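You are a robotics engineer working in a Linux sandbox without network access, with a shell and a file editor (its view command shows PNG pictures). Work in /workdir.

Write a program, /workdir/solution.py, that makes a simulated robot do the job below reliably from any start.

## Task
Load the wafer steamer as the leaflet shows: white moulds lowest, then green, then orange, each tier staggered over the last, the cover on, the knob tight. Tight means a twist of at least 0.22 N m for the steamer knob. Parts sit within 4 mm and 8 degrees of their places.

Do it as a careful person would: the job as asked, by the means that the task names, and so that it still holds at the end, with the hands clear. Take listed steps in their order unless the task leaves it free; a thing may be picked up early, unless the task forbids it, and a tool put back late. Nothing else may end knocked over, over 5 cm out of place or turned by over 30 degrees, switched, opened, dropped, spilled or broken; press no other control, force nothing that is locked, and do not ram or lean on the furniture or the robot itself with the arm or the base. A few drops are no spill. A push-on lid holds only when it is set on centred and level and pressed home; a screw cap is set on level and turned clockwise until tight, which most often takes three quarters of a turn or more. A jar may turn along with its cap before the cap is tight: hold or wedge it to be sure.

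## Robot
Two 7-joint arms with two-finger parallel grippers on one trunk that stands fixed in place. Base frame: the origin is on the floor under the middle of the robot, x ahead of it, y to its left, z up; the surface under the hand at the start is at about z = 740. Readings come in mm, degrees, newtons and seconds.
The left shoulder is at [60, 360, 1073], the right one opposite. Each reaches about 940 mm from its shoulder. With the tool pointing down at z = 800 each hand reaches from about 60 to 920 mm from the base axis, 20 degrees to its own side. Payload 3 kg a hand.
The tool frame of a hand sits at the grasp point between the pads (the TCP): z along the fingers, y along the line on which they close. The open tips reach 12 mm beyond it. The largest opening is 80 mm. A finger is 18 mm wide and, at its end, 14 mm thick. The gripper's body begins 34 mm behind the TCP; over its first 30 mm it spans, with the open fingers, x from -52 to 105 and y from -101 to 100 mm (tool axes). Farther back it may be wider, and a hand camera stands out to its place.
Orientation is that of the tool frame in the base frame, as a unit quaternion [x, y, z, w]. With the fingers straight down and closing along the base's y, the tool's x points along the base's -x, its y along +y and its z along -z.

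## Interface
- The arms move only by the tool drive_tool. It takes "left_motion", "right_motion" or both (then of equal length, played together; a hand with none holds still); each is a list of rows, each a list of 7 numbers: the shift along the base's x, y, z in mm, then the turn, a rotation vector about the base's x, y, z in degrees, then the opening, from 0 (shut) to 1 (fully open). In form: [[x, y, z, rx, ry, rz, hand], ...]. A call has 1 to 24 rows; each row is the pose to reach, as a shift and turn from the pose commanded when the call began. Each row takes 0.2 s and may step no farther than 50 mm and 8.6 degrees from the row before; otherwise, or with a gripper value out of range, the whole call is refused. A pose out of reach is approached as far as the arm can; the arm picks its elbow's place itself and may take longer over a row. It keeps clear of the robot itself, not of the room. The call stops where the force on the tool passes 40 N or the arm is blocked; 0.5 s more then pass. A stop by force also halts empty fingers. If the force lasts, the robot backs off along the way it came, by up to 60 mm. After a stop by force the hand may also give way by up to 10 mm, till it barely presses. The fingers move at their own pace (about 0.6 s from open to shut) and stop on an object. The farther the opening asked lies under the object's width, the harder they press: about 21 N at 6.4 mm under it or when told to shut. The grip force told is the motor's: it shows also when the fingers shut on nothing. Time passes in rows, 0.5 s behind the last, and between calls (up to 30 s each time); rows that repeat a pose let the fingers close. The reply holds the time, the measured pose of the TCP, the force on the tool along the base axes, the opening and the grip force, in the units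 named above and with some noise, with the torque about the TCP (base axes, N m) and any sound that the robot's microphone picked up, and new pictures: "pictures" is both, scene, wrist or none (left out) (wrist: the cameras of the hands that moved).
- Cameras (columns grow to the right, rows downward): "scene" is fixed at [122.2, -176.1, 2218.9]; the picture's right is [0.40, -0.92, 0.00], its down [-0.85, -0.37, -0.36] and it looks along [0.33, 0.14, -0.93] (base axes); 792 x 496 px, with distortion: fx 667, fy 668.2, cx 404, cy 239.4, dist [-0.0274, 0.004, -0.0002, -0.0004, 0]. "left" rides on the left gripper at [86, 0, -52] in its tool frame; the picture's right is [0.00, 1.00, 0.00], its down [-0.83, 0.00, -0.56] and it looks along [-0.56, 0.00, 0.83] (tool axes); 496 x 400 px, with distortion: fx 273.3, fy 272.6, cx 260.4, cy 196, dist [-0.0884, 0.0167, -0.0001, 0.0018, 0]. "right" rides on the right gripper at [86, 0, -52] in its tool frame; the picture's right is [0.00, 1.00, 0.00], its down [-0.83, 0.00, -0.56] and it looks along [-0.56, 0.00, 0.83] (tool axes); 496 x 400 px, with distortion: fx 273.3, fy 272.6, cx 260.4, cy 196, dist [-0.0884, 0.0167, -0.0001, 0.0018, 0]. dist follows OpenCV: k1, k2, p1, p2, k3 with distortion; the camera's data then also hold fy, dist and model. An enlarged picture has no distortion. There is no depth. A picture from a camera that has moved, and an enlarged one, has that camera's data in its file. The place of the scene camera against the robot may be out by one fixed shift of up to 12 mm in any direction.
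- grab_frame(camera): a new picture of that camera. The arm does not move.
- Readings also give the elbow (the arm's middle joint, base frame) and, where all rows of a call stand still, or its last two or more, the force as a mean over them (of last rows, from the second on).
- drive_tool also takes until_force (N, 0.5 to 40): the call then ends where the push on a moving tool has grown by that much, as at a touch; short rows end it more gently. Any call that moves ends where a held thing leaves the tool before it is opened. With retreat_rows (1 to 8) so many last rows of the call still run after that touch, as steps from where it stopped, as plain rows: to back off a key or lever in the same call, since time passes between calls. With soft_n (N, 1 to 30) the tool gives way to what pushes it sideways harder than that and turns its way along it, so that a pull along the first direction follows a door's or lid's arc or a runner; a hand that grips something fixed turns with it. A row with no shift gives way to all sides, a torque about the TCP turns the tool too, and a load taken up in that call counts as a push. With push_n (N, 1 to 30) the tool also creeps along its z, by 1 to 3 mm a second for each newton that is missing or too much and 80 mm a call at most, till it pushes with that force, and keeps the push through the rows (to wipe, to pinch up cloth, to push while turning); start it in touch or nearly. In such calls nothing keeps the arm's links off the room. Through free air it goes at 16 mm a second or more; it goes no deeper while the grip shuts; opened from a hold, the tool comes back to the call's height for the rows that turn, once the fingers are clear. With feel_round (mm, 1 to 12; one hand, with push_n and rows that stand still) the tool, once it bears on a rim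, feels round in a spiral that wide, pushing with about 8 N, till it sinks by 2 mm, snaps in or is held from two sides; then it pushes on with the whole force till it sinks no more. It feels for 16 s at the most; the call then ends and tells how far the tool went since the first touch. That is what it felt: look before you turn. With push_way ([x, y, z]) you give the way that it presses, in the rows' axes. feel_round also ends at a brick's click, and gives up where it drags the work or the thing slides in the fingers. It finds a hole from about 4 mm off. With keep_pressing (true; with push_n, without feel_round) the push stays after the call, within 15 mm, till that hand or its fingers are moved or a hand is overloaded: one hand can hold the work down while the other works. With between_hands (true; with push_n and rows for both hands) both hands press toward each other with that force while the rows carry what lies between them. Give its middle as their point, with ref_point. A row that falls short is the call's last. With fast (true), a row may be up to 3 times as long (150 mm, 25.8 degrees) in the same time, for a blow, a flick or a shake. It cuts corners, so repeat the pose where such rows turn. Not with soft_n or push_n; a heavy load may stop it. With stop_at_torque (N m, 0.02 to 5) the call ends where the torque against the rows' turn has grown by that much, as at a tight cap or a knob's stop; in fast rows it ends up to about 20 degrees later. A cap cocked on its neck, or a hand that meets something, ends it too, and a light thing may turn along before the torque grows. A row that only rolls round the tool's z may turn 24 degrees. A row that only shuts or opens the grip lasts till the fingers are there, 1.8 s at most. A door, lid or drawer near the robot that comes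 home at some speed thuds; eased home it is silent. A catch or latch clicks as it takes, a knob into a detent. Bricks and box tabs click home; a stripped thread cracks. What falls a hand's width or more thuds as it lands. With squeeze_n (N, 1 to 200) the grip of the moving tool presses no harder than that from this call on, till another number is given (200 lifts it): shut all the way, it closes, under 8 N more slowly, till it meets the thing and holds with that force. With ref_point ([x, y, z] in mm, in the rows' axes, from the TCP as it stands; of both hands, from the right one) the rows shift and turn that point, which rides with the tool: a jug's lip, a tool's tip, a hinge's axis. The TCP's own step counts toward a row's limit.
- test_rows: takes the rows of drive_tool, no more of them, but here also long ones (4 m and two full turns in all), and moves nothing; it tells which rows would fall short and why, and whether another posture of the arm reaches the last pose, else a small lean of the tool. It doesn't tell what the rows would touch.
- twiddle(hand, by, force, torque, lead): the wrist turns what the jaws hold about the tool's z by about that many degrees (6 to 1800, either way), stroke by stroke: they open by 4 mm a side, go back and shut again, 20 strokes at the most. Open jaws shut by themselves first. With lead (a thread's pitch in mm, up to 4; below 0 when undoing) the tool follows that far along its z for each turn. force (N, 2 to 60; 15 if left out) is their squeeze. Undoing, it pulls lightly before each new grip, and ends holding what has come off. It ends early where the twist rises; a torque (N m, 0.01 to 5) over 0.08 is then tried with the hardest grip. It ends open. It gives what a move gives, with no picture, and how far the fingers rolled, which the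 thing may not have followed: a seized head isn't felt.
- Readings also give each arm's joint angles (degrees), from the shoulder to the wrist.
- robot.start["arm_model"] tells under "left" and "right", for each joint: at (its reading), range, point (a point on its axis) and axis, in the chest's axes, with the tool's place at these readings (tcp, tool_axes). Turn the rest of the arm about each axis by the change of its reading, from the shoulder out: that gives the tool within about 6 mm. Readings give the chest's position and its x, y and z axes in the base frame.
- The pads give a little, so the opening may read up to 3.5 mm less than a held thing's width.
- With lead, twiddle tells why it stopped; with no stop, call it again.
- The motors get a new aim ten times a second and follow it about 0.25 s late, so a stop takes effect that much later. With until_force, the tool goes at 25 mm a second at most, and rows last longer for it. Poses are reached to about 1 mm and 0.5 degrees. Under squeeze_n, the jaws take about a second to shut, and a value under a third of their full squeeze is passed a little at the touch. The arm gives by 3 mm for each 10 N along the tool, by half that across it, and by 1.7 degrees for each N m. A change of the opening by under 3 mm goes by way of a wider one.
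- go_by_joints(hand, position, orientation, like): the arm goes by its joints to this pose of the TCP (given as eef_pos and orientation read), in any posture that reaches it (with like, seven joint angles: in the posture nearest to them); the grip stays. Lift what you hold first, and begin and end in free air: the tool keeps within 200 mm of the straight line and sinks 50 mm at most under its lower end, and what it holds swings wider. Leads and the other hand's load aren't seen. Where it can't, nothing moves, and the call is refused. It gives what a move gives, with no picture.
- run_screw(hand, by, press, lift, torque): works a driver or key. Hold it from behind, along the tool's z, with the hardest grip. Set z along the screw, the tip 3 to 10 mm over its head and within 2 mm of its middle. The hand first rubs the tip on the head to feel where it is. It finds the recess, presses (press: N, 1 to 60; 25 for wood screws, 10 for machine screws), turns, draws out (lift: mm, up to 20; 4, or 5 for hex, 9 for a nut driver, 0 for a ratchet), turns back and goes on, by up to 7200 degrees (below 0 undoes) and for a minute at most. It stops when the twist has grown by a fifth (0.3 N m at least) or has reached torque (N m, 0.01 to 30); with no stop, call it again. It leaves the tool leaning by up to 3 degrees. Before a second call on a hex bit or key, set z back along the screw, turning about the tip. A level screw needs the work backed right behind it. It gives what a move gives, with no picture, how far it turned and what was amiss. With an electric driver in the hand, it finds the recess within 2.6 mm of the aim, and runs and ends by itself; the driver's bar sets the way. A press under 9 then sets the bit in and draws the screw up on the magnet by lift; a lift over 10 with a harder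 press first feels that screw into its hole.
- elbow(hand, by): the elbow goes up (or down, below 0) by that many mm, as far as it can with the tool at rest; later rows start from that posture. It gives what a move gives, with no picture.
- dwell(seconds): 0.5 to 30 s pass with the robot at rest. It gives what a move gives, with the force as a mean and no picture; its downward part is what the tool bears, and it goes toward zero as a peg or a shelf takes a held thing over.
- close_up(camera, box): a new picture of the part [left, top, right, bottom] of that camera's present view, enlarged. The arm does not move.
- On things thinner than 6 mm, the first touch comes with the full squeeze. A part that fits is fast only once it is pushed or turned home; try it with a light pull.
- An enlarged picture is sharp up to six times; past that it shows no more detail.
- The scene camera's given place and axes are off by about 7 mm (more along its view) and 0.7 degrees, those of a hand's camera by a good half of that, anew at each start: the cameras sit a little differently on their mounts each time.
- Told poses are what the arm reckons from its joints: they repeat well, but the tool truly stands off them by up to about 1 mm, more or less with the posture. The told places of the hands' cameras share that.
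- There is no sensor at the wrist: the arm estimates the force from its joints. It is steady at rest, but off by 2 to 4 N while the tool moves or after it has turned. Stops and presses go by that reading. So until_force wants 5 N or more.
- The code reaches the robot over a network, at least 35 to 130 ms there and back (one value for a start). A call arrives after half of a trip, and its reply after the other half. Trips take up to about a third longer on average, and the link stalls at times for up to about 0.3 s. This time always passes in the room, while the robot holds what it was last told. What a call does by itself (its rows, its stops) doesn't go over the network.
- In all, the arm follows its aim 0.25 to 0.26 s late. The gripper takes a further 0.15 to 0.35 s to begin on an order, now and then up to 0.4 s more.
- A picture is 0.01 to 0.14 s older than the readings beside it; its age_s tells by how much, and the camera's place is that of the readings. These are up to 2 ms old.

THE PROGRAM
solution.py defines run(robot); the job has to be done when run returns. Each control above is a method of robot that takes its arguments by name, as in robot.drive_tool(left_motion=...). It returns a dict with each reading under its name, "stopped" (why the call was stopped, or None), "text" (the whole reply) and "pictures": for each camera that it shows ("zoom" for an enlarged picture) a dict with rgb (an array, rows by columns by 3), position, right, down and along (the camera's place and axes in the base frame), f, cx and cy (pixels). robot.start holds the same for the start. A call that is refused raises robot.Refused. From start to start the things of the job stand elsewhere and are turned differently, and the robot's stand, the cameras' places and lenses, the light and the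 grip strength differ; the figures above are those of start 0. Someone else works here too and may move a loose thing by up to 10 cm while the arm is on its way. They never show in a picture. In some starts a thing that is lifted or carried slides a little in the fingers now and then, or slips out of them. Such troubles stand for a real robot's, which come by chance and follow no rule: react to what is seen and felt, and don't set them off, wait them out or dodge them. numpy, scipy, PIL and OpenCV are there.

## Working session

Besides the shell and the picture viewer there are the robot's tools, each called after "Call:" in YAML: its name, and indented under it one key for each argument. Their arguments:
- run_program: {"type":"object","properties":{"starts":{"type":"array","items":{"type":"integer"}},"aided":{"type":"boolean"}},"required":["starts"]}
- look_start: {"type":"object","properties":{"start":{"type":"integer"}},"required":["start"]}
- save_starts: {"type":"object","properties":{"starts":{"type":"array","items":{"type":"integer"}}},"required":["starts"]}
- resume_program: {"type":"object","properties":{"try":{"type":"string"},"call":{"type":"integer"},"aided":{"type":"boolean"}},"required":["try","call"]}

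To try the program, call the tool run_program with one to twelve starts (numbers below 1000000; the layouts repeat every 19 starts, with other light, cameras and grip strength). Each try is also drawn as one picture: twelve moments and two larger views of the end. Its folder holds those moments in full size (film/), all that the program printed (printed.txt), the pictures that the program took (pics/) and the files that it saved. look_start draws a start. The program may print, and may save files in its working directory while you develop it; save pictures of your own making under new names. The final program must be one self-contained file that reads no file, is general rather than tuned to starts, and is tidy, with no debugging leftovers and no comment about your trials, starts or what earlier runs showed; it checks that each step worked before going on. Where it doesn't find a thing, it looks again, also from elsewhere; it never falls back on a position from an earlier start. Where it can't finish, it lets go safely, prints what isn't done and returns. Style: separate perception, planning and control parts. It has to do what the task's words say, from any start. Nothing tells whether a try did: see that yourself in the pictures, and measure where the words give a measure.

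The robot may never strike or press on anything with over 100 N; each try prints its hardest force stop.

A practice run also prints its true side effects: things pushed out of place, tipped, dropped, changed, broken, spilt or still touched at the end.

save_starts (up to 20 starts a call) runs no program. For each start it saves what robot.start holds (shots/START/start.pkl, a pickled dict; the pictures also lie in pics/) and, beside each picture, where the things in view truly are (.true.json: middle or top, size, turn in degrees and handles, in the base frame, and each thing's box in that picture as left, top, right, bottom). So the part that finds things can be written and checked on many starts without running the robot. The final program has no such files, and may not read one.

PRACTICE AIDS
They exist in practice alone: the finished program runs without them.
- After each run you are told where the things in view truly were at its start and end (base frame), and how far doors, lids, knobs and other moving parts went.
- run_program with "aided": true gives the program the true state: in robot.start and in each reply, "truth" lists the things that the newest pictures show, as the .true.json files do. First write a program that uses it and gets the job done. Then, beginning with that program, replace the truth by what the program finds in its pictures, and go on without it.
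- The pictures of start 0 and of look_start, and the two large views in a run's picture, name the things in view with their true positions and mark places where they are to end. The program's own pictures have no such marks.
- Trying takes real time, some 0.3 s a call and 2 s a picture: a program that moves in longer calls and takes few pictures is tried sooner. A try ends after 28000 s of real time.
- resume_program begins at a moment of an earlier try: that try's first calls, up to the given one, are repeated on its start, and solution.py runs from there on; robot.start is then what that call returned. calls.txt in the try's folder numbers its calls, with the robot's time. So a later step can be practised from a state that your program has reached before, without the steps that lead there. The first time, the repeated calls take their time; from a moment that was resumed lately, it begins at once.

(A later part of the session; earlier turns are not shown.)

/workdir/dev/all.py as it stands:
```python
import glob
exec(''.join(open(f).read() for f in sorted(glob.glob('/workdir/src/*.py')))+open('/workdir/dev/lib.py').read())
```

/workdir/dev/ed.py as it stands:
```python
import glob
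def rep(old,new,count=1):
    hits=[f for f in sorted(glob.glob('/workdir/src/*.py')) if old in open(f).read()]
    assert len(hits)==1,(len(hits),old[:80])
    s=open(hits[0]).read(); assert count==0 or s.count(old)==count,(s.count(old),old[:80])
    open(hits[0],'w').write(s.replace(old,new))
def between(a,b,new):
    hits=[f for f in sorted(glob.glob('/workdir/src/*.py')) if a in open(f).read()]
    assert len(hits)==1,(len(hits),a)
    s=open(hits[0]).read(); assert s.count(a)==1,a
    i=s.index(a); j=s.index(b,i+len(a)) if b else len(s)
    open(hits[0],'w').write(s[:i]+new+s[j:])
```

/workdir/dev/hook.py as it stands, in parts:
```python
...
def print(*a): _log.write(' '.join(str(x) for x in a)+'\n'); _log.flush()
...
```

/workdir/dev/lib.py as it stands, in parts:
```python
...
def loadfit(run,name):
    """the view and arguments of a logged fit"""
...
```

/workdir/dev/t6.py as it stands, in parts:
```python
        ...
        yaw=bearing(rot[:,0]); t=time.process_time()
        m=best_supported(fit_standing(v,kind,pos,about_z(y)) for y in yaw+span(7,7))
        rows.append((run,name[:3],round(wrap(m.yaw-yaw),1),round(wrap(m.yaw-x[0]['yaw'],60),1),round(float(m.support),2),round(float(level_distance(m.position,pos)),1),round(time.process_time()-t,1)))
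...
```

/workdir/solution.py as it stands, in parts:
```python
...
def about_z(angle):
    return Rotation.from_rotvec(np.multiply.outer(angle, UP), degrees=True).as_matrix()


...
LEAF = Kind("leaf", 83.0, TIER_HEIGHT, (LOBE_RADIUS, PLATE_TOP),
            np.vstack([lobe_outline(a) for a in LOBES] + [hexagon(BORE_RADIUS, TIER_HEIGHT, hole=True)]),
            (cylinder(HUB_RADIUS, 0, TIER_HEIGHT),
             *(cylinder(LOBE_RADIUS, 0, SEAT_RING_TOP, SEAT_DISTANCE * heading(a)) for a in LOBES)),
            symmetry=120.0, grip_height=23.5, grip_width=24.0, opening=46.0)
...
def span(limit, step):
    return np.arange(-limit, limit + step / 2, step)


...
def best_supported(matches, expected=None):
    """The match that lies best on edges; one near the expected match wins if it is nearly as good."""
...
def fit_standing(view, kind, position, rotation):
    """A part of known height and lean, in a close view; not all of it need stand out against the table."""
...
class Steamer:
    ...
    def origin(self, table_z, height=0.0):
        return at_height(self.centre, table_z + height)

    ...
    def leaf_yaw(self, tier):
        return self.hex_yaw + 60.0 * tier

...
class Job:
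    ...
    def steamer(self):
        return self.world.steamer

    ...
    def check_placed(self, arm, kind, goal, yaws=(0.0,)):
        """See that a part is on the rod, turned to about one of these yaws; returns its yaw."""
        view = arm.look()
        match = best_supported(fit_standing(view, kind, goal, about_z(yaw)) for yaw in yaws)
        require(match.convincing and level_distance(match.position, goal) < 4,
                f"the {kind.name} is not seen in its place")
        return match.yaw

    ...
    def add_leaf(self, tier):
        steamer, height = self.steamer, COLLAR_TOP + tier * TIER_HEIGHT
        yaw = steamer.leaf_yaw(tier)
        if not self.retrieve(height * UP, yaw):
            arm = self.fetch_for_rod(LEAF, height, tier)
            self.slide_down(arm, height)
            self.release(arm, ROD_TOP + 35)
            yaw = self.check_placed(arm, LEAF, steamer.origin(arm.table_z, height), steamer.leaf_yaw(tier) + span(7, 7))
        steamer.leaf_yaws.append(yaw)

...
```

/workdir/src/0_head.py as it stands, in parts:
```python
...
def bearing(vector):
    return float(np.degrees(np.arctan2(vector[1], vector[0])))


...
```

```bash
cd /workdir && grep -B16 "leaf 2: the leaf is not seen" runs/041_start511/log.txt | cut -c1-150; cat > dev/t5.py <<'E'
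exec(open('/workdir/dev/all.py').read())
run='041_start511'
v,a=loadfit(run,'047_standing+'); kind,pos,rot=a; y=bearing(rot[:,0])
print(pos,y,[(x['centre'],x['yaw']) for x in pickle.load(open(f'runs/{run}/fits/047.truth','rb')) if 'foot' in x['name'] or 'r leaf' in x['name']])
print([(x['centre'],x['yaw']) for x in pickle.load(open(f'runs/{run}/fits/046.truth','rb')) if 'foot' in x['name'] or 'r leaf' in x['name']])
E
python3 dev/t5.py
```

```text
  FIT 45 fit_close [498.3  287.54 786.35] yaw 73.4 lean [-0.    0.13] sup 1.00 vis 0.66
  HOLD leaf [ -1.74   0.83 -28.15] tilt 44.2 (tool 44.1, yaw -64) roll 0.1
  #134 313.5 r [711.2,42.5,928.0] F[-0.3,-0.2,-3.9] Tz-0.24 w24.5/36.7 q[20,49,5,71,45,66,71]  
  #135 picture 46 drive_tool
  FIT 46 fit_close [711.57  45.03 900.37] yaw 67.5 lean [-0.21  0.19] sup 0.99 vis 0.66
  HOLD leaf [ -1.81   1.17 -28.34] tilt 44.3 (tool 44.0, yaw -70) roll 0.1
  #136 316.2 r [710.3,42.3,913.9] F[-0.1,-1.1,-2.6] Tz-0.1 w24.5/37.1 q[21,50,3,71,47,65,70]  
  #137 321.4 r [710.7,42.4,828.6] F[1.6,1.6,0.1] Tz0.2 w22.0/37.3 q[20,59,4,68,47,62,65] {'until_force': 8.0} ["stopped in row 23 (right hand): the fo
  #138 322.3 r [710.1,42.5,828.8] F[0.3,1.1,-8.7] Tz-0.06 w22.0/37.0 q[20,59,4,68,48,61,65]  
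  #139 323.7 r [710.8,43.3,821.6] F[0.1,-0.9,-3.5] Tz-0.12 w22.0/37.0 q[20,60,5,67,48,61,65] {'until_force': 8.0} ["stopped in row 3 (right hand): the
  #140 324.9 r [710.9,43.3,821.9] F[-0.8,-1.1,-1.0] Tz-0.11 w46.0/0.1 q[20,60,5,67,48,61,65]  
  #141 326.9 r [710.6,42.9,915.4] F[0.1,-0.4,-2.7] Tz0.03 w46.0/0.0 q[20,50,4,71,46,65,70]  
  #142 picture 47 drive_tool
  FIT 47 fit_standing [710.84  49.07 790.46] yaw 54.4 lean [-0.06  0.05] sup 0.40 vis 0.95
  FIT 47 fit_standing [710.88  45.68 790.54] yaw 63.6 lean [0.02 0.18] sup 0.32 vis 0.88
  FIT 47 fit_standing [711.11  45.78 790.53] yaw 78.9 lean [0.07 0.01] sup 0.34 vis 0.82
leaf 2: the leaf is not seen in its place
[711.3   44.89 790.47] 67.5356639159103 [([710.0, 46.0, 810.0], 150.0), ([697.0, 48.0, 806.0], -99.0), ([703.0, 36.0, 774.0], -29.0), ([608.0, 521.0, 756.0], -24.0)]
[([710.0, 46.0, 810.0], 157.0), ([698.0, 44.0, 915.0], -82.0), ([705.0, 35.0, 774.0], -22.0), ([608.0, 521.0, 756.0], -24.0)]
```

```bash
cd /workdir && python3 - <<'E'
exec(open('dev/ed.py').read())
rep('''            yaw = self.check_placed(arm, LEAF, steamer.origin(arm.table_z, height), steamer.leaf_yaw(tier) + span(7, 7))
''','''            yaws = steamer.leaf_yaw(tier) + span(21, 7)      # it has play, and the foot may have turned with it
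            yaw = self.check_placed(arm, LEAF, steamer.origin(arm.table_z, height), yaws)
''')
E
cat >> dev/t5.py <<'E'
m=best_supported(fit_standing(v,kind,pos,about_z(q)) for q in y+span(21,7)); print(m.position,m.yaw-y,m.support)
E
python3 dev/t5.py | tail -1; sed -i 's/span(7,7)/span(21,7)/; s/x\[0\]\[.yaw.\],60)/x[0]["yaw"]-30,60)/' dev/t6.py; timeout 560 python3 dev/t6.py; cat src/*.py > solution.py && python3 -m py_compile solution.py && cp solution.py solution_v042.py; awk 'length>120' solution.py
```

```text
[710.88  45.73 790.76] -16.828260383089948 0.9460431654676259
115 err vs truth 0.5 min sup 0.64 max d 1.4 t 6.5
('026_start23', '047', -7.3, -0.4, 0.81, 1.3, 3.3)
('033_start216', '026', 4.8, -0.2, 0.64, 0.2, 4.5)
('033_start216', '047', 5.1, 0.4, 0.8, 0.5, 3.2)
('034_start31', '072', -4.8, -0.4, 0.92, 0.1, 4.0)
('036_start405', '049', -9.1, -0.2, 0.89, 0.4, 3.4)
('036_start408', '049', -8.2, 0.2, 0.81, 0.6, 3.9)
```

```bash
cd /workdir && cat src/*.py | diff - solution.py && echo same && python -m py_compile solution.py && wc -l solution.py && grep -n "truth\|open(\|pickle\|imwrite" solution.py | head
```

```text
same
2103 solution.py
```

Call:
run_program:
  starts: [529,530,531,532,533,534,535,536,537,538]

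```text
start 529: the program ran to its end; ended at 909 s after 383 calls; force stops 0; side effects: none; picture: runs/042_start529/film.png
truly, at the start (base frame, mm): steamer foot middle [563.0, 119.0, 810.0], turned -93.0 degrees; steamer leaf middle [452.0, 336.0, 756.0], turned -94.0 degrees; white sago mould middle [367.0, -1.0, 749.0], turned -23.0 degrees; white sago mould middle [380.0, -82.0, 749.0], turned -167.0 degrees; white sago mould middle [358.0, 148.0, 749.0], turned 100.0 degrees; steamer leaf middle [652.0, 346.0, 756.0], turned 79.0 degrees; green sago mould middle [449.0, 151.0, 749.0], turned -3.0 degrees; green sago mould middle [473.0, -61.0, 749.0], turned -64.0 degrees; green sago mould middle [660.0, -210.0, 749.0], turned 77.0 degrees; steamer leaf middle [608.0, 616.0, 756.0], turned -171.0 degrees; orange sago mould middle [484.0, -210.0, 749.0], turned 55.0 degrees; orange sago mould middle [393.0, -275.0, 749.0], turned -62.0 degrees; orange sago mould middle [647.0, -314.0, 749.0], turned -141.0 degrees; drip cover middle [624.0, -75.0, 751.0], turned -90.0 degrees; steamer knob middle [703.0, 72.0, 750.0], turned -90.0 degrees
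truly, at the end (base frame, mm): steamer foot middle [565.0, 119.0, 810.0], turned -97.0 degrees; steamer leaf middle [553.0, 121.0, 806.0], turned -98.0 degrees; white sago mould middle [536.0, 79.0, 770.0], turned -27.0 degrees; white sago mould middle [616.0, 113.0, 770.0], turned -162.0 degrees; white sago mould middle [546.0, 165.0, 770.0], turned 126.0 degrees; steamer leaf middle [578.0, 118.0, 774.0], turned 83.0 degrees; green sago mould middle [517.0, 126.0, 802.0], turned 3.0 degrees; green sago mould middle [596.0, 159.0, 802.0], turned -38.0 degrees; green sago mould middle [585.0, 73.0, 802.0], turned 69.0 degrees; steamer leaf middle [561.0, 131.0, 838.0], turned -158.0 degrees; orange sago mould middle [548.0, 165.0, 834.0], turned -70.0 degrees; drip cover middle [565.0, 119.0, 859.0], turned -95.0 degrees; steamer knob middle [565.0, 119.0, 880.0], turned -131.0 degrees
orange mould 1: the mould left the fingers
orange mould 3: the fingers missed the mould
The knob went 22 degrees past the cover; its last twist read 0.37 N m.
The steamer is loaded and its knob is tight.

start 530: the program ran to its end; ended at 929 s after 390 calls; force stops 0; side effects: none; picture: runs/042_start530/film.png
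truly, at the start (base frame, mm): steamer foot middle [710.0, 46.0, 810.0], turned 157.0 degrees; steamer leaf middle [484.0, 285.0, 756.0], turned -76.0 degrees; white sago mould middle [435.0, 27.0, 749.0], turned 19.0 degrees; white sago mould middle [471.0, -216.0, 749.0], turned -109.0 degrees; white sago mould middle [540.0, 85.0, 749.0], turned 138.0 degrees; steamer leaf middle [704.0, 270.0, 756.0], turned -25.0 degrees; green sago mould middle [431.0, -69.0, 749.0], turned 158.0 degrees; green sago mould middle [553.0, -28.0, 749.0], turned 140.0 degrees; green sago mould middle [538.0, -305.0, 749.0], turned 74.0 degrees; steamer leaf middle [608.0, 521.0, 756.0], turned -24.0 degrees; orange sago mould middle [639.0, -324.0, 749.0], turned -53.0 degrees; orange sago mould middle [559.0, -439.0, 749.0], turned 166.0 degrees; orange sago mould middle [432.0, -351.0, 749.0], turned -5.0 degrees; drip cover middle [714.0, -157.0, 751.0], turned 4.0 degrees; steamer knob middle [425.0, 147.0, 750.0], turned 55.0 degrees; leaflet middle [945.0, 64.0, 873.0], turned -94.0 degrees
truly, at the end (base frame, mm): steamer foot middle [703.0, 45.0, 810.0], turned 149.0 degrees; steamer leaf middle [691.0, 45.0, 806.0], turned -91.0 degrees; white sago mould middle [676.0, 1.0, 770.0], turned -3.0 degrees; white sago mould middle [753.0, 44.0, 770.0], turned -98.0 degrees; white sago mould middle [677.0, 89.0, 770.0], turned 159.0 degrees; steamer leaf middle [696.0, 34.0, 774.0], turned -31.0 degrees; green sago mould middle [654.0, 46.0, 802.0], turned 107.0 degrees; green sago mould middle [729.0, 89.0, 802.0], turned 143.0 degrees; green sago mould middle [727.0, 2.0, 802.0], turned 50.0 degrees; steamer leaf middle [696.0, 35.0, 838.0], turned -31.0 degrees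; orange sago mould middle [678.0, 88.0, 834.0], turned -32.0 degrees; drip cover middle [702.0, 45.0, 859.0], turned -4.0 degrees; steamer knob middle [703.0, 45.0, 880.0], turned 10.0 degrees
leaf 2: the leaf is no longer where it was
The knob went 22 degrees past the cover; its last twist read 0.54 N m.
The steamer is loaded and its knob is tight.

start 531: the program ran to its end; ended at 924 s after 372 calls; force stops 0; side effects: none; picture: runs/042_start531/film.png
truly, at the start (base frame, mm): steamer foot middle [632.0, 25.0, 810.0], turned -87.0 degrees; steamer leaf middle [538.0, 248.0, 756.0], turned -80.0 degrees; white sago mould middle [776.0, 95.0, 749.0], turned 45.0 degrees; white sago mould middle [601.0, -217.0, 749.0], turned 100.0 degrees; white sago mould middle [501.0, -272.0, 749.0], turned -79.0 degrees; steamer leaf middle [734.0, 264.0, 756.0], turned -36.0 degrees; green sago mould middle [476.0, -62.0, 749.0], turned 6.0 degrees; green sago mould middle [604.0, -128.0, 749.0], turned -85.0 degrees; green sago mould middle [692.0, -372.0, 749.0], turned -110.0 degrees; steamer leaf middle [630.0, 475.0, 756.0], turned 169.0 degrees; orange sago mould middle [638.0, -468.0, 749.0], turned 27.0 degrees; orange sago mould middle [502.0, -424.0, 749.0], turned -118.0 degrees; orange sago mould middle [577.0, -340.0, 749.0], turned -83.0 degrees; drip cover middle [755.0, -179.0, 751.0], turned -86.0 degrees; steamer knob middle [490.0, 34.0, 750.0], turned -32.0 degrees; leaflet middle [967.0, 148.0, 873.0], turned -93.0 degrees
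truly, at the end (base frame, mm): steamer foot middle [634.0, 25.0, 810.0], turned -92.0 degrees; steamer leaf middle [622.0, 25.0, 806.0], turned -92.0 degrees; white sago mould middle [685.0, 22.0, 770.0], turned 150.0 degrees; white sago mould middle [611.0, 69.0, 770.0], turned 146.0 degrees; white sago mould middle [607.0, -18.0, 770.0], turned -55.0 degrees; steamer leaf middle [628.0, 14.0, 774.0], turned -32.0 degrees; green sago mould middle [583.0, 26.0, 802.0], turned -39.0 degrees; green sago mould middle [662.0, 67.0, 802.0], turned -89.0 degrees; green sago mould middle [658.0, -20.0, 802.0], turned -115.0 degrees; steamer leaf middle [629.0, 36.0, 838.0], turned -152.0 degrees; orange sago mould middle [608.0, -17.0, 834.0], turned -24.0 degrees; orange sago mould middle [611.0, 69.0, 834.0], turned -118.0 degrees; drip cover middle [634.0, 25.0, 859.0], turned -86.0 degrees; steamer knob middle [634.0, 25.0, 880.0], turned -69.0 degrees
leaf 3: the leaf left the fingers
orange mould 1: the fingers missed the mould
The knob went 22 degrees past the cover; its last twist read 0.40 N m.
The steamer is loaded and its knob is tight.

start 532: the program ran to its end; ended at 836 s after 346 calls; force stops 0; side effects: none; picture: runs/042_start532/film.png
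truly, at the start (base frame, mm): steamer foot middle [686.0, -14.0, 810.0], turned 162.0 degrees; steamer leaf middle [513.0, 178.0, 756.0], turned 170.0 degrees; white sago mould middle [540.0, -9.0, 749.0], turned 2.0 degrees; white sago mould middle [706.0, -394.0, 749.0], turned 3.0 degrees; white sago mould middle [474.0, -316.0, 749.0], turned -93.0 degrees; steamer leaf middle [724.0, 195.0, 756.0], turned -46.0 degrees; green sago mould middle [495.0, -103.0, 749.0], turned -178.0 degrees; green sago mould middle [589.0, -181.0, 749.0], turned -89.0 degrees; green sago mould middle [665.0, -494.0, 749.0], turned -113.0 degrees; steamer leaf middle [680.0, 469.0, 756.0], turned 17.0 degrees; orange sago mould middle [561.0, -287.0, 749.0], turned 53.0 degrees; orange sago mould middle [507.0, -412.0, 749.0], turned -97.0 degrees; orange sago mould middle [563.0, -552.0, 749.0], turned 130.0 degrees; drip cover middle [727.0, -209.0, 751.0], turned -92.0 degrees; steamer knob middle [463.0, -30.0, 750.0], turned 90.0 degrees
truly, at the end (base frame, mm): steamer foot middle [690.0, -15.0, 810.0], turned 160.0 degrees; steamer leaf middle [685.0, -27.0, 774.0], turned -21.0 degrees; white sago mould middle [740.0, -8.0, 770.0], turned -31.0 degrees; white sago mould middle [659.0, 25.0, 770.0], turned 31.0 degrees; white sago mould middle [672.0, -62.0, 770.0], turned -165.0 degrees; steamer leaf middle [678.0, -17.0, 806.0], turned -81.0 degrees; green sago mould middle [641.0, -23.0, 802.0], turned 170.0 degrees; green sago mould middle [709.0, 31.0, 802.0], turned -81.0 degrees; green sago mould middle [722.0, -55.0, 802.0], turned -115.0 degrees; steamer leaf middle [686.0, -27.0, 838.0], turned -21.0 degrees; orange sago mould middle [658.0, 24.0, 834.0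], turned 128.0 degrees; drip cover middle [690.0, -16.0, 859.0], turned -94.0 degrees; steamer knob middle [690.0, -15.0, 880.0], turned 53.0 degrees
The knob went 20 degrees past the cover; its last twist read 0.36 N m.
The steamer is loaded and its knob is tight.

start 533: the program ran to its end; ended at 900 s after 364 calls; force stops 0; side effects: none; picture: runs/042_start533/film.png
truly, at the start (base frame, mm): steamer foot middle [586.0, -61.0, 810.0], turned -100.0 degrees; steamer leaf middle [487.0, 144.0, 756.0], turned -80.0 degrees; white sago mould middle [442.0, -2.0, 749.0], turned 127.0 degrees; white sago mould middle [747.0, -454.0, 749.0], turned 69.0 degrees; white sago mould middle [438.0, -279.0, 749.0], turned -128.0 degrees; steamer leaf middle [681.0, 160.0, 756.0], turned -46.0 degrees; green sago mould middle [428.0, -191.0, 749.0], turned -81.0 degrees; green sago mould middle [539.0, -190.0, 749.0], turned -73.0 degrees; green sago mould middle [616.0, -572.0, 749.0], turned 77.0 degrees; steamer leaf middle [527.0, 416.0, 756.0], turned 155.0 degrees; orange sago mould middle [639.0, -430.0, 749.0], turned -146.0 degrees; orange sago mould middle [536.0, -541.0, 749.0], turned 163.0 degrees; orange sago mould middle [443.0, -419.0, 749.0], turned -131.0 degrees; drip cover middle [693.0, -254.0, 751.0], turned -92.0 degrees; steamer knob middle [729.0, -94.0, 750.0], turned -130.0 degrees
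truly, at the end (base frame, mm): steamer foot middle [580.0, -63.0, 810.0], turned -111.0 degrees; steamer leaf middle [570.0, -71.0, 774.0], turned -51.0 degrees; white sago mould middle [573.0, -13.0, 770.0], turned 136.0 degrees; white sago mould middle [627.0, -81.0, 770.0], turned 57.0 degrees; white sago mould middle [541.0, -95.0, 770.0], turned -99.0 degrees; steamer leaf middle [569.0, -59.0, 806.0], turned -111.0 degrees; green sago mould middle [534.0, -46.0, 802.0], turned -93.0 degrees; green sago mould middle [618.0, -32.0, 802.0], turned -94.0 degrees; green sago mould middle [588.0, -113.0, 802.0], turned 65.0 degrees; steamer leaf middle [579.0, -51.0, 838.0], turned -171.0 degrees; orange sago mould middle [626.0, -80.0, 834.0], turned -142.0 degrees; drip cover middle [580.0, -63.0, 859.0], turned -103.0 degrees; steamer knob middle [580.0, -63.0, 880.0], turned -167.0 degrees
The knob went 25 degrees past the cover; its last twist read 0.30 N m.
The steamer is loaded and its knob is tight.

start 534: the program ran to its end; ended at 847 s after 348 calls; force stops 0; side effects: none; picture: runs/042_start534/film.png
truly, at the start (base frame, mm): steamer foot middle [605.0, 150.0, 810.0], turned -90.0 degrees; steamer leaf middle [484.0, 329.0, 756.0], turned -82.0 degrees; white sago mould middle [448.0, 106.0, 749.0], turned -115.0 degrees; white sago mould middle [679.0, -192.0, 749.0], turned 78.0 degrees; white sago mould middle [474.0, -148.0, 749.0], turned -93.0 degrees; steamer leaf middle [671.0, 346.0, 756.0], turned -45.0 degrees; green sago mould middle [499.0, -245.0, 749.0], turned 98.0 degrees; green sago mould middle [731.0, 113.0, 749.0], turned 57.0 degrees; green sago mould middle [396.0, -249.0, 749.0], turned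 -134.0 degrees; steamer leaf middle [607.0, 610.0, 756.0], turned -28.0 degrees; orange sago mould middle [493.0, 6.0, 749.0], turned 16.0 degrees; orange sago mould middle [746.0, -277.0, 749.0], turned -63.0 degrees; orange sago mould middle [528.0, -330.0, 749.0], turned 90.0 degrees; drip cover middle [666.0, -46.0, 751.0], turned -87.0 degrees; steamer knob middle [461.0, 200.0, 750.0], turned -129.0 degrees; leaflet middle [914.0, 146.0, 873.0], turned -98.0 degrees
truly, at the end (base frame, mm): steamer foot middle [608.0, 150.0, 810.0], turned -94.0 degrees; steamer leaf middle [596.0, 151.0, 806.0], turned -94.0 degrees; white sago mould middle [586.0, 195.0, 770.0], turned -88.0 degrees; white sago mould middle [580.0, 109.0, 770.0], turned -166.0 degrees; white sago mould middle [659.0, 146.0, 770.0], turned -97.0 degrees; steamer leaf middle [601.0, 140.0, 774.0], turned -34.0 degrees; green sago mould middle [630.0, 105.0, 802.0], turned 93.0 degrees; green sago mould middle [637.0, 192.0, 802.0], turned 53.0 degrees; green sago mould middle [559.0, 154.0, 802.0], turned -138.0 degrees; steamer leaf middle [601.0, 140.0, 838.0], turned -34.0 degrees; orange sago mould middle [580.0, 110.0, 834.0], turned -78.0 degrees; drip cover middle [609.0, 151.0, 859.0], turned -92.0 degrees; steamer knob middle [608.0, 150.0, 880.0], turned -169.0 degrees
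The knob went 21 degrees past the cover; its last twist read 0.41 N m.
The steamer is loaded and its knob is tight.

start 535: the program ran to its end; ended at 980 s after 415 calls; force stops 0; side effects: none; picture: runs/042_start535/film.png
truly, at the start (base frame, mm): steamer foot middle [805.0, 136.0, 810.0], turned 13.0 degrees; steamer leaf middle [598.0, 310.0, 756.0], turned -85.0 degrees; white sago mould middle [521.0, 23.0, 749.0], turned -172.0 degrees; white sago mould middle [545.0, -376.0, 749.0], turned -179.0 degrees; white sago mould middle [671.0, -256.0, 749.0], turned 17.0 degrees; steamer leaf middle [796.0, 369.0, 756.0], turned 86.0 degrees; green sago mould middle [548.0, -90.0, 749.0], turned 64.0 degrees; green sago mould middle [613.0, 0.0, 749.0], turned -5.0 degrees; green sago mould middle [824.0, -281.0, 749.0], turned 144.0 degrees; steamer leaf middle [812.0, 632.0, 756.0], turned -62.0 degrees; orange sago mould middle [608.0, -175.0, 749.0], turned 8.0 degrees; orange sago mould middle [574.0, -253.0, 749.0], turned -79.0 degrees; orange sago mould middle [630.0, -82.0, 749.0], turned 179.0 degrees; drip cover middle [778.0, -56.0, 751.0], turned -90.0 degrees; steamer knob middle [683.0, 147.0, 750.0], turned 120.0 degrees
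truly, at the end (base frame, mm): steamer foot middle [779.0, 146.0, 810.0], turned -5.0 degrees; steamer leaf middle [769.0, 153.0, 806.0], turned -126.0 degrees; white sago mould middle [784.0, 196.0, 770.0], turned -171.0 degrees; steamer leaf middle [790.0, 139.0, 774.0], turned 55.0 degrees; green sago mould middle [824.0, 167.0, 802.0], turned 38.0 degrees; green sago mould middle [738.0, 175.0, 802.0], turned -60.0 degrees; steamer leaf middle [768.0, 140.0, 838.0], turned -65.0 degrees; orange sago mould middle [783.0, 195.0, 834.0], turned -158.0 degrees; drip cover middle [780.0, 145.0, 859.0], turned -118.0 degrees; steamer knob middle [779.0, 146.0, 880.0], turned 68.0 degrees
The knob went 34 degrees past the cover; its last twist read 0.33 N m.
The steamer is loaded and its knob is tight.

start 536: the program ran to its end; ended at 827 s after 336 calls; force stops 0; side effects: none; picture: runs/042_start536/film.png
truly, at the start (base frame, mm): steamer foot middle [666.0, 103.0, 810.0], turned -94.0 degrees; steamer leaf middle [538.0, 318.0, 756.0], turned 1.0 degrees; white sago mould middle [538.0, 38.0, 749.0], turned 63.0 degrees; white sago mould middle [567.0, -196.0, 749.0], turned -104.0 degrees; white sago mould middle [476.0, -213.0, 749.0], turned 73.0 degrees; steamer leaf middle [742.0, 317.0, 756.0], turned -56.0 degrees; green sago mould middle [494.0, -95.0, 749.0], turned -96.0 degrees; green sago mould middle [572.0, -62.0, 749.0], turned -167.0 degrees; green sago mould middle [766.0, -307.0, 749.0], turned -164.0 degrees; steamer leaf middle [562.0, 541.0, 756.0], turned 117.0 degrees; orange sago mould middle [545.0, -380.0, 749.0], turned -142.0 degrees; orange sago mould middle [655.0, -279.0, 749.0], turned 30.0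 degrees; orange sago mould middle [662.0, -373.0, 749.0], turned -62.0 degrees; drip cover middle [735.0, -77.0, 751.0], turned -87.0 degrees; steamer knob middle [498.0, 175.0, 750.0], turned 11.0 degrees
truly, at the end (base frame, mm): steamer foot middle [667.0, 104.0, 810.0], turned -98.0 degrees; steamer leaf middle [672.0, 92.0, 806.0], turned 21.0 degrees; white sago mould middle [718.0, 97.0, 770.0], turned 59.0 degrees; white sago mould middle [637.0, 63.0, 770.0], turned -48.0 degrees; white sago mould middle [649.0, 151.0, 770.0], turned 128.0 degrees; steamer leaf middle [660.0, 94.0, 774.0], turned -38.0 degrees; green sago mould middle [686.0, 57.0, 802.0], turned -150.0 degrees; green sago mould middle [700.0, 143.0, 802.0], turned -172.0 degrees; green sago mould middle [618.0, 112.0, 802.0], turned -169.0 degrees; steamer leaf middle [680.0, 102.0, 838.0], turned 82.0 degrees; orange sago mould middle [649.0, 151.0, 834.0], turned -4.0 degrees; drip cover middle [667.0, 104.0, 859.0], turned -92.0 degrees; steamer knob middle [667.0, 104.0, 880.0], turned -29.0 degrees
The knob went 23 degrees past the cover; its last twist read 0.26 N m.
The steamer is loaded and its knob is tight.

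start 537: the program ran to its end; ended at 880 s after 366 calls; force stops 0; side effects: none; picture: runs/042_start537/film.png
truly, at the start (base frame, mm): steamer foot middle [553.0, 90.0, 810.0], turned -2.0 degrees; steamer leaf middle [445.0, 322.0, 756.0], turned -92.0 degrees; white sago mould middle [372.0, -50.0, 749.0], turned -89.0 degrees; white sago mould middle [692.0, -252.0, 749.0], turned -151.0 degrees; white sago mould middle [391.0, -162.0, 749.0], turned -37.0 degrees; steamer leaf middle [657.0, 292.0, 756.0], turned -49.0 degrees; green sago mould middle [480.0, -180.0, 749.0], turned -148.0 degrees; green sago mould middle [508.0, -55.0, 749.0], turned 4.0 degrees; green sago mould middle [605.0, -253.0, 749.0], turned -87.0 degrees; steamer leaf middle [602.0, 530.0, 756.0], turned -39.0 degrees; orange sago mould middle [471.0, -299.0, 749.0], turned -139.0 degrees; orange sago mould middle [593.0, -390.0, 749.0], turned -41.0 degrees; drip cover middle [662.0, -92.0, 751.0], turned -85.0 degrees; steamer knob middle [444.0, 137.0, 750.0], turned -176.0 degrees; leaflet middle [885.0, 128.0, 873.0], turned -90.0 degrees
truly, at the end (base frame, mm): steamer foot middle [549.0, 88.0, 810.0], turned -5.0 degrees; steamer leaf middle [539.0, 95.0, 774.0], turned -125.0 degrees; white sago mould middle [545.0, 37.0, 770.0], turned -91.0 degrees; white sago mould middle [508.0, 117.0, 770.0], turned -93.0 degrees; white sago mould middle [595.0, 109.0, 770.0], turned -40.0 degrees; steamer leaf middle [538.0, 82.0, 806.0], turned -65.0 degrees; green sago mould middle [553.0, 138.0, 802.0], turned -141.0 degrees; green sago mould middle [504.0, 67.0, 802.0], turned 1.0 degrees; green sago mould middle [590.0, 59.0, 802.0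], turned -89.0 degrees; steamer leaf middle [548.0, 76.0, 838.0], turned -5.0 degrees; orange sago mould middle [507.0, 117.0, 834.0], turned 98.0 degrees; orange sago mould middle [544.0, 38.0, 834.0], turned -11.0 degrees; drip cover middle [548.0, 88.0, 859.0], turned -87.0 degrees; steamer knob middle [549.0, 88.0, 880.0], turned 165.0 degrees
orange mould 3: the mould left the fingers
The knob went 16 degrees past the cover; its last twist read 0.43 N m.
The steamer is loaded and its knob is tight.

start 538: the program ran to its end; ended at 913 s after 372 calls; force stops 0; side effects: none; picture: runs/042_start538/film.png
truly, at the start (base frame, mm): steamer foot middle [601.0, 40.0, 810.0], turned -109.0 degrees; steamer leaf middle [453.0, 256.0, 756.0], turned -136.0 degrees; white sago mould middle [446.0, -127.0, 749.0], turned 106.0 degrees; white sago mould middle [630.0, -303.0, 749.0], turned 30.0 degrees; white sago mould middle [532.0, -104.0, 749.0], turned 169.0 degrees; steamer leaf middle [677.0, 257.0, 756.0], turned -57.0 degrees; green sago mould middle [458.0, -2.0, 749.0], turned -16.0 degrees; green sago mould middle [472.0, -241.0, 749.0], turned 117.0 degrees; green sago mould middle [454.0, -440.0, 749.0], turned -110.0 degrees; steamer leaf middle [549.0, 473.0, 756.0], turned 178.0 degrees; orange sago mould middle [768.0, 28.0, 749.0], turned 91.0 degrees; orange sago mould middle [476.0, -354.0, 749.0], turned 115.0 degrees; orange sago mould middle [671.0, -433.0, 749.0], turned -3.0 degrees; drip cover middle [686.0, -162.0, 751.0], turned -93.0 degrees; steamer knob middle [435.0, 72.0, 750.0], turned -141.0 degrees; leaflet middle [939.0, 49.0, 873.0], turned -84.0 degrees
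truly, at the end (base frame, mm): steamer foot middle [606.0, 41.0, 810.0], turned -135.0 degrees; steamer leaf middle [598.0, 50.0, 806.0], turned -135.0 degrees; white sago mould middle [557.0, 28.0, 770.0], turned 79.0 degrees; white sago mould middle [642.0, 6.0, 770.0], turned 143.0 degrees; steamer leaf middle [594.0, 38.0, 774.0], turned -75.0 degrees; green sago mould middle [570.0, 77.0, 802.0], turned 38.0 degrees; green sago mould middle [654.0, 54.0, 802.0], turned 120.0 degrees; green sago mould middle [593.0, -8.0, 802.0], turned -146.0 degrees; steamer leaf middle [610.0, 53.0, 838.0], turned 165.0 degrees; orange sago mould middle [557.0, 28.0, 834.0], turned 95.0 degrees; orange sago mould middle [641.0, 7.0, 834.0], turned 88.0 degrees; orange sago mould middle [619.0, 89.0, 834.0], turned -29.0 degrees; drip cover middle [606.0, 42.0, 859.0], turned -121.0 degrees; steamer knob middle [606.0, 41.0, 880.0], turned 159.0 degrees
green mould 1: the mould left the fingers
orange mould 3: the mould is no longer where it was
The knob went 44 degrees past the cover; its last twist read 0.36 N m.
The steamer is loaded and its knob is tight.
```

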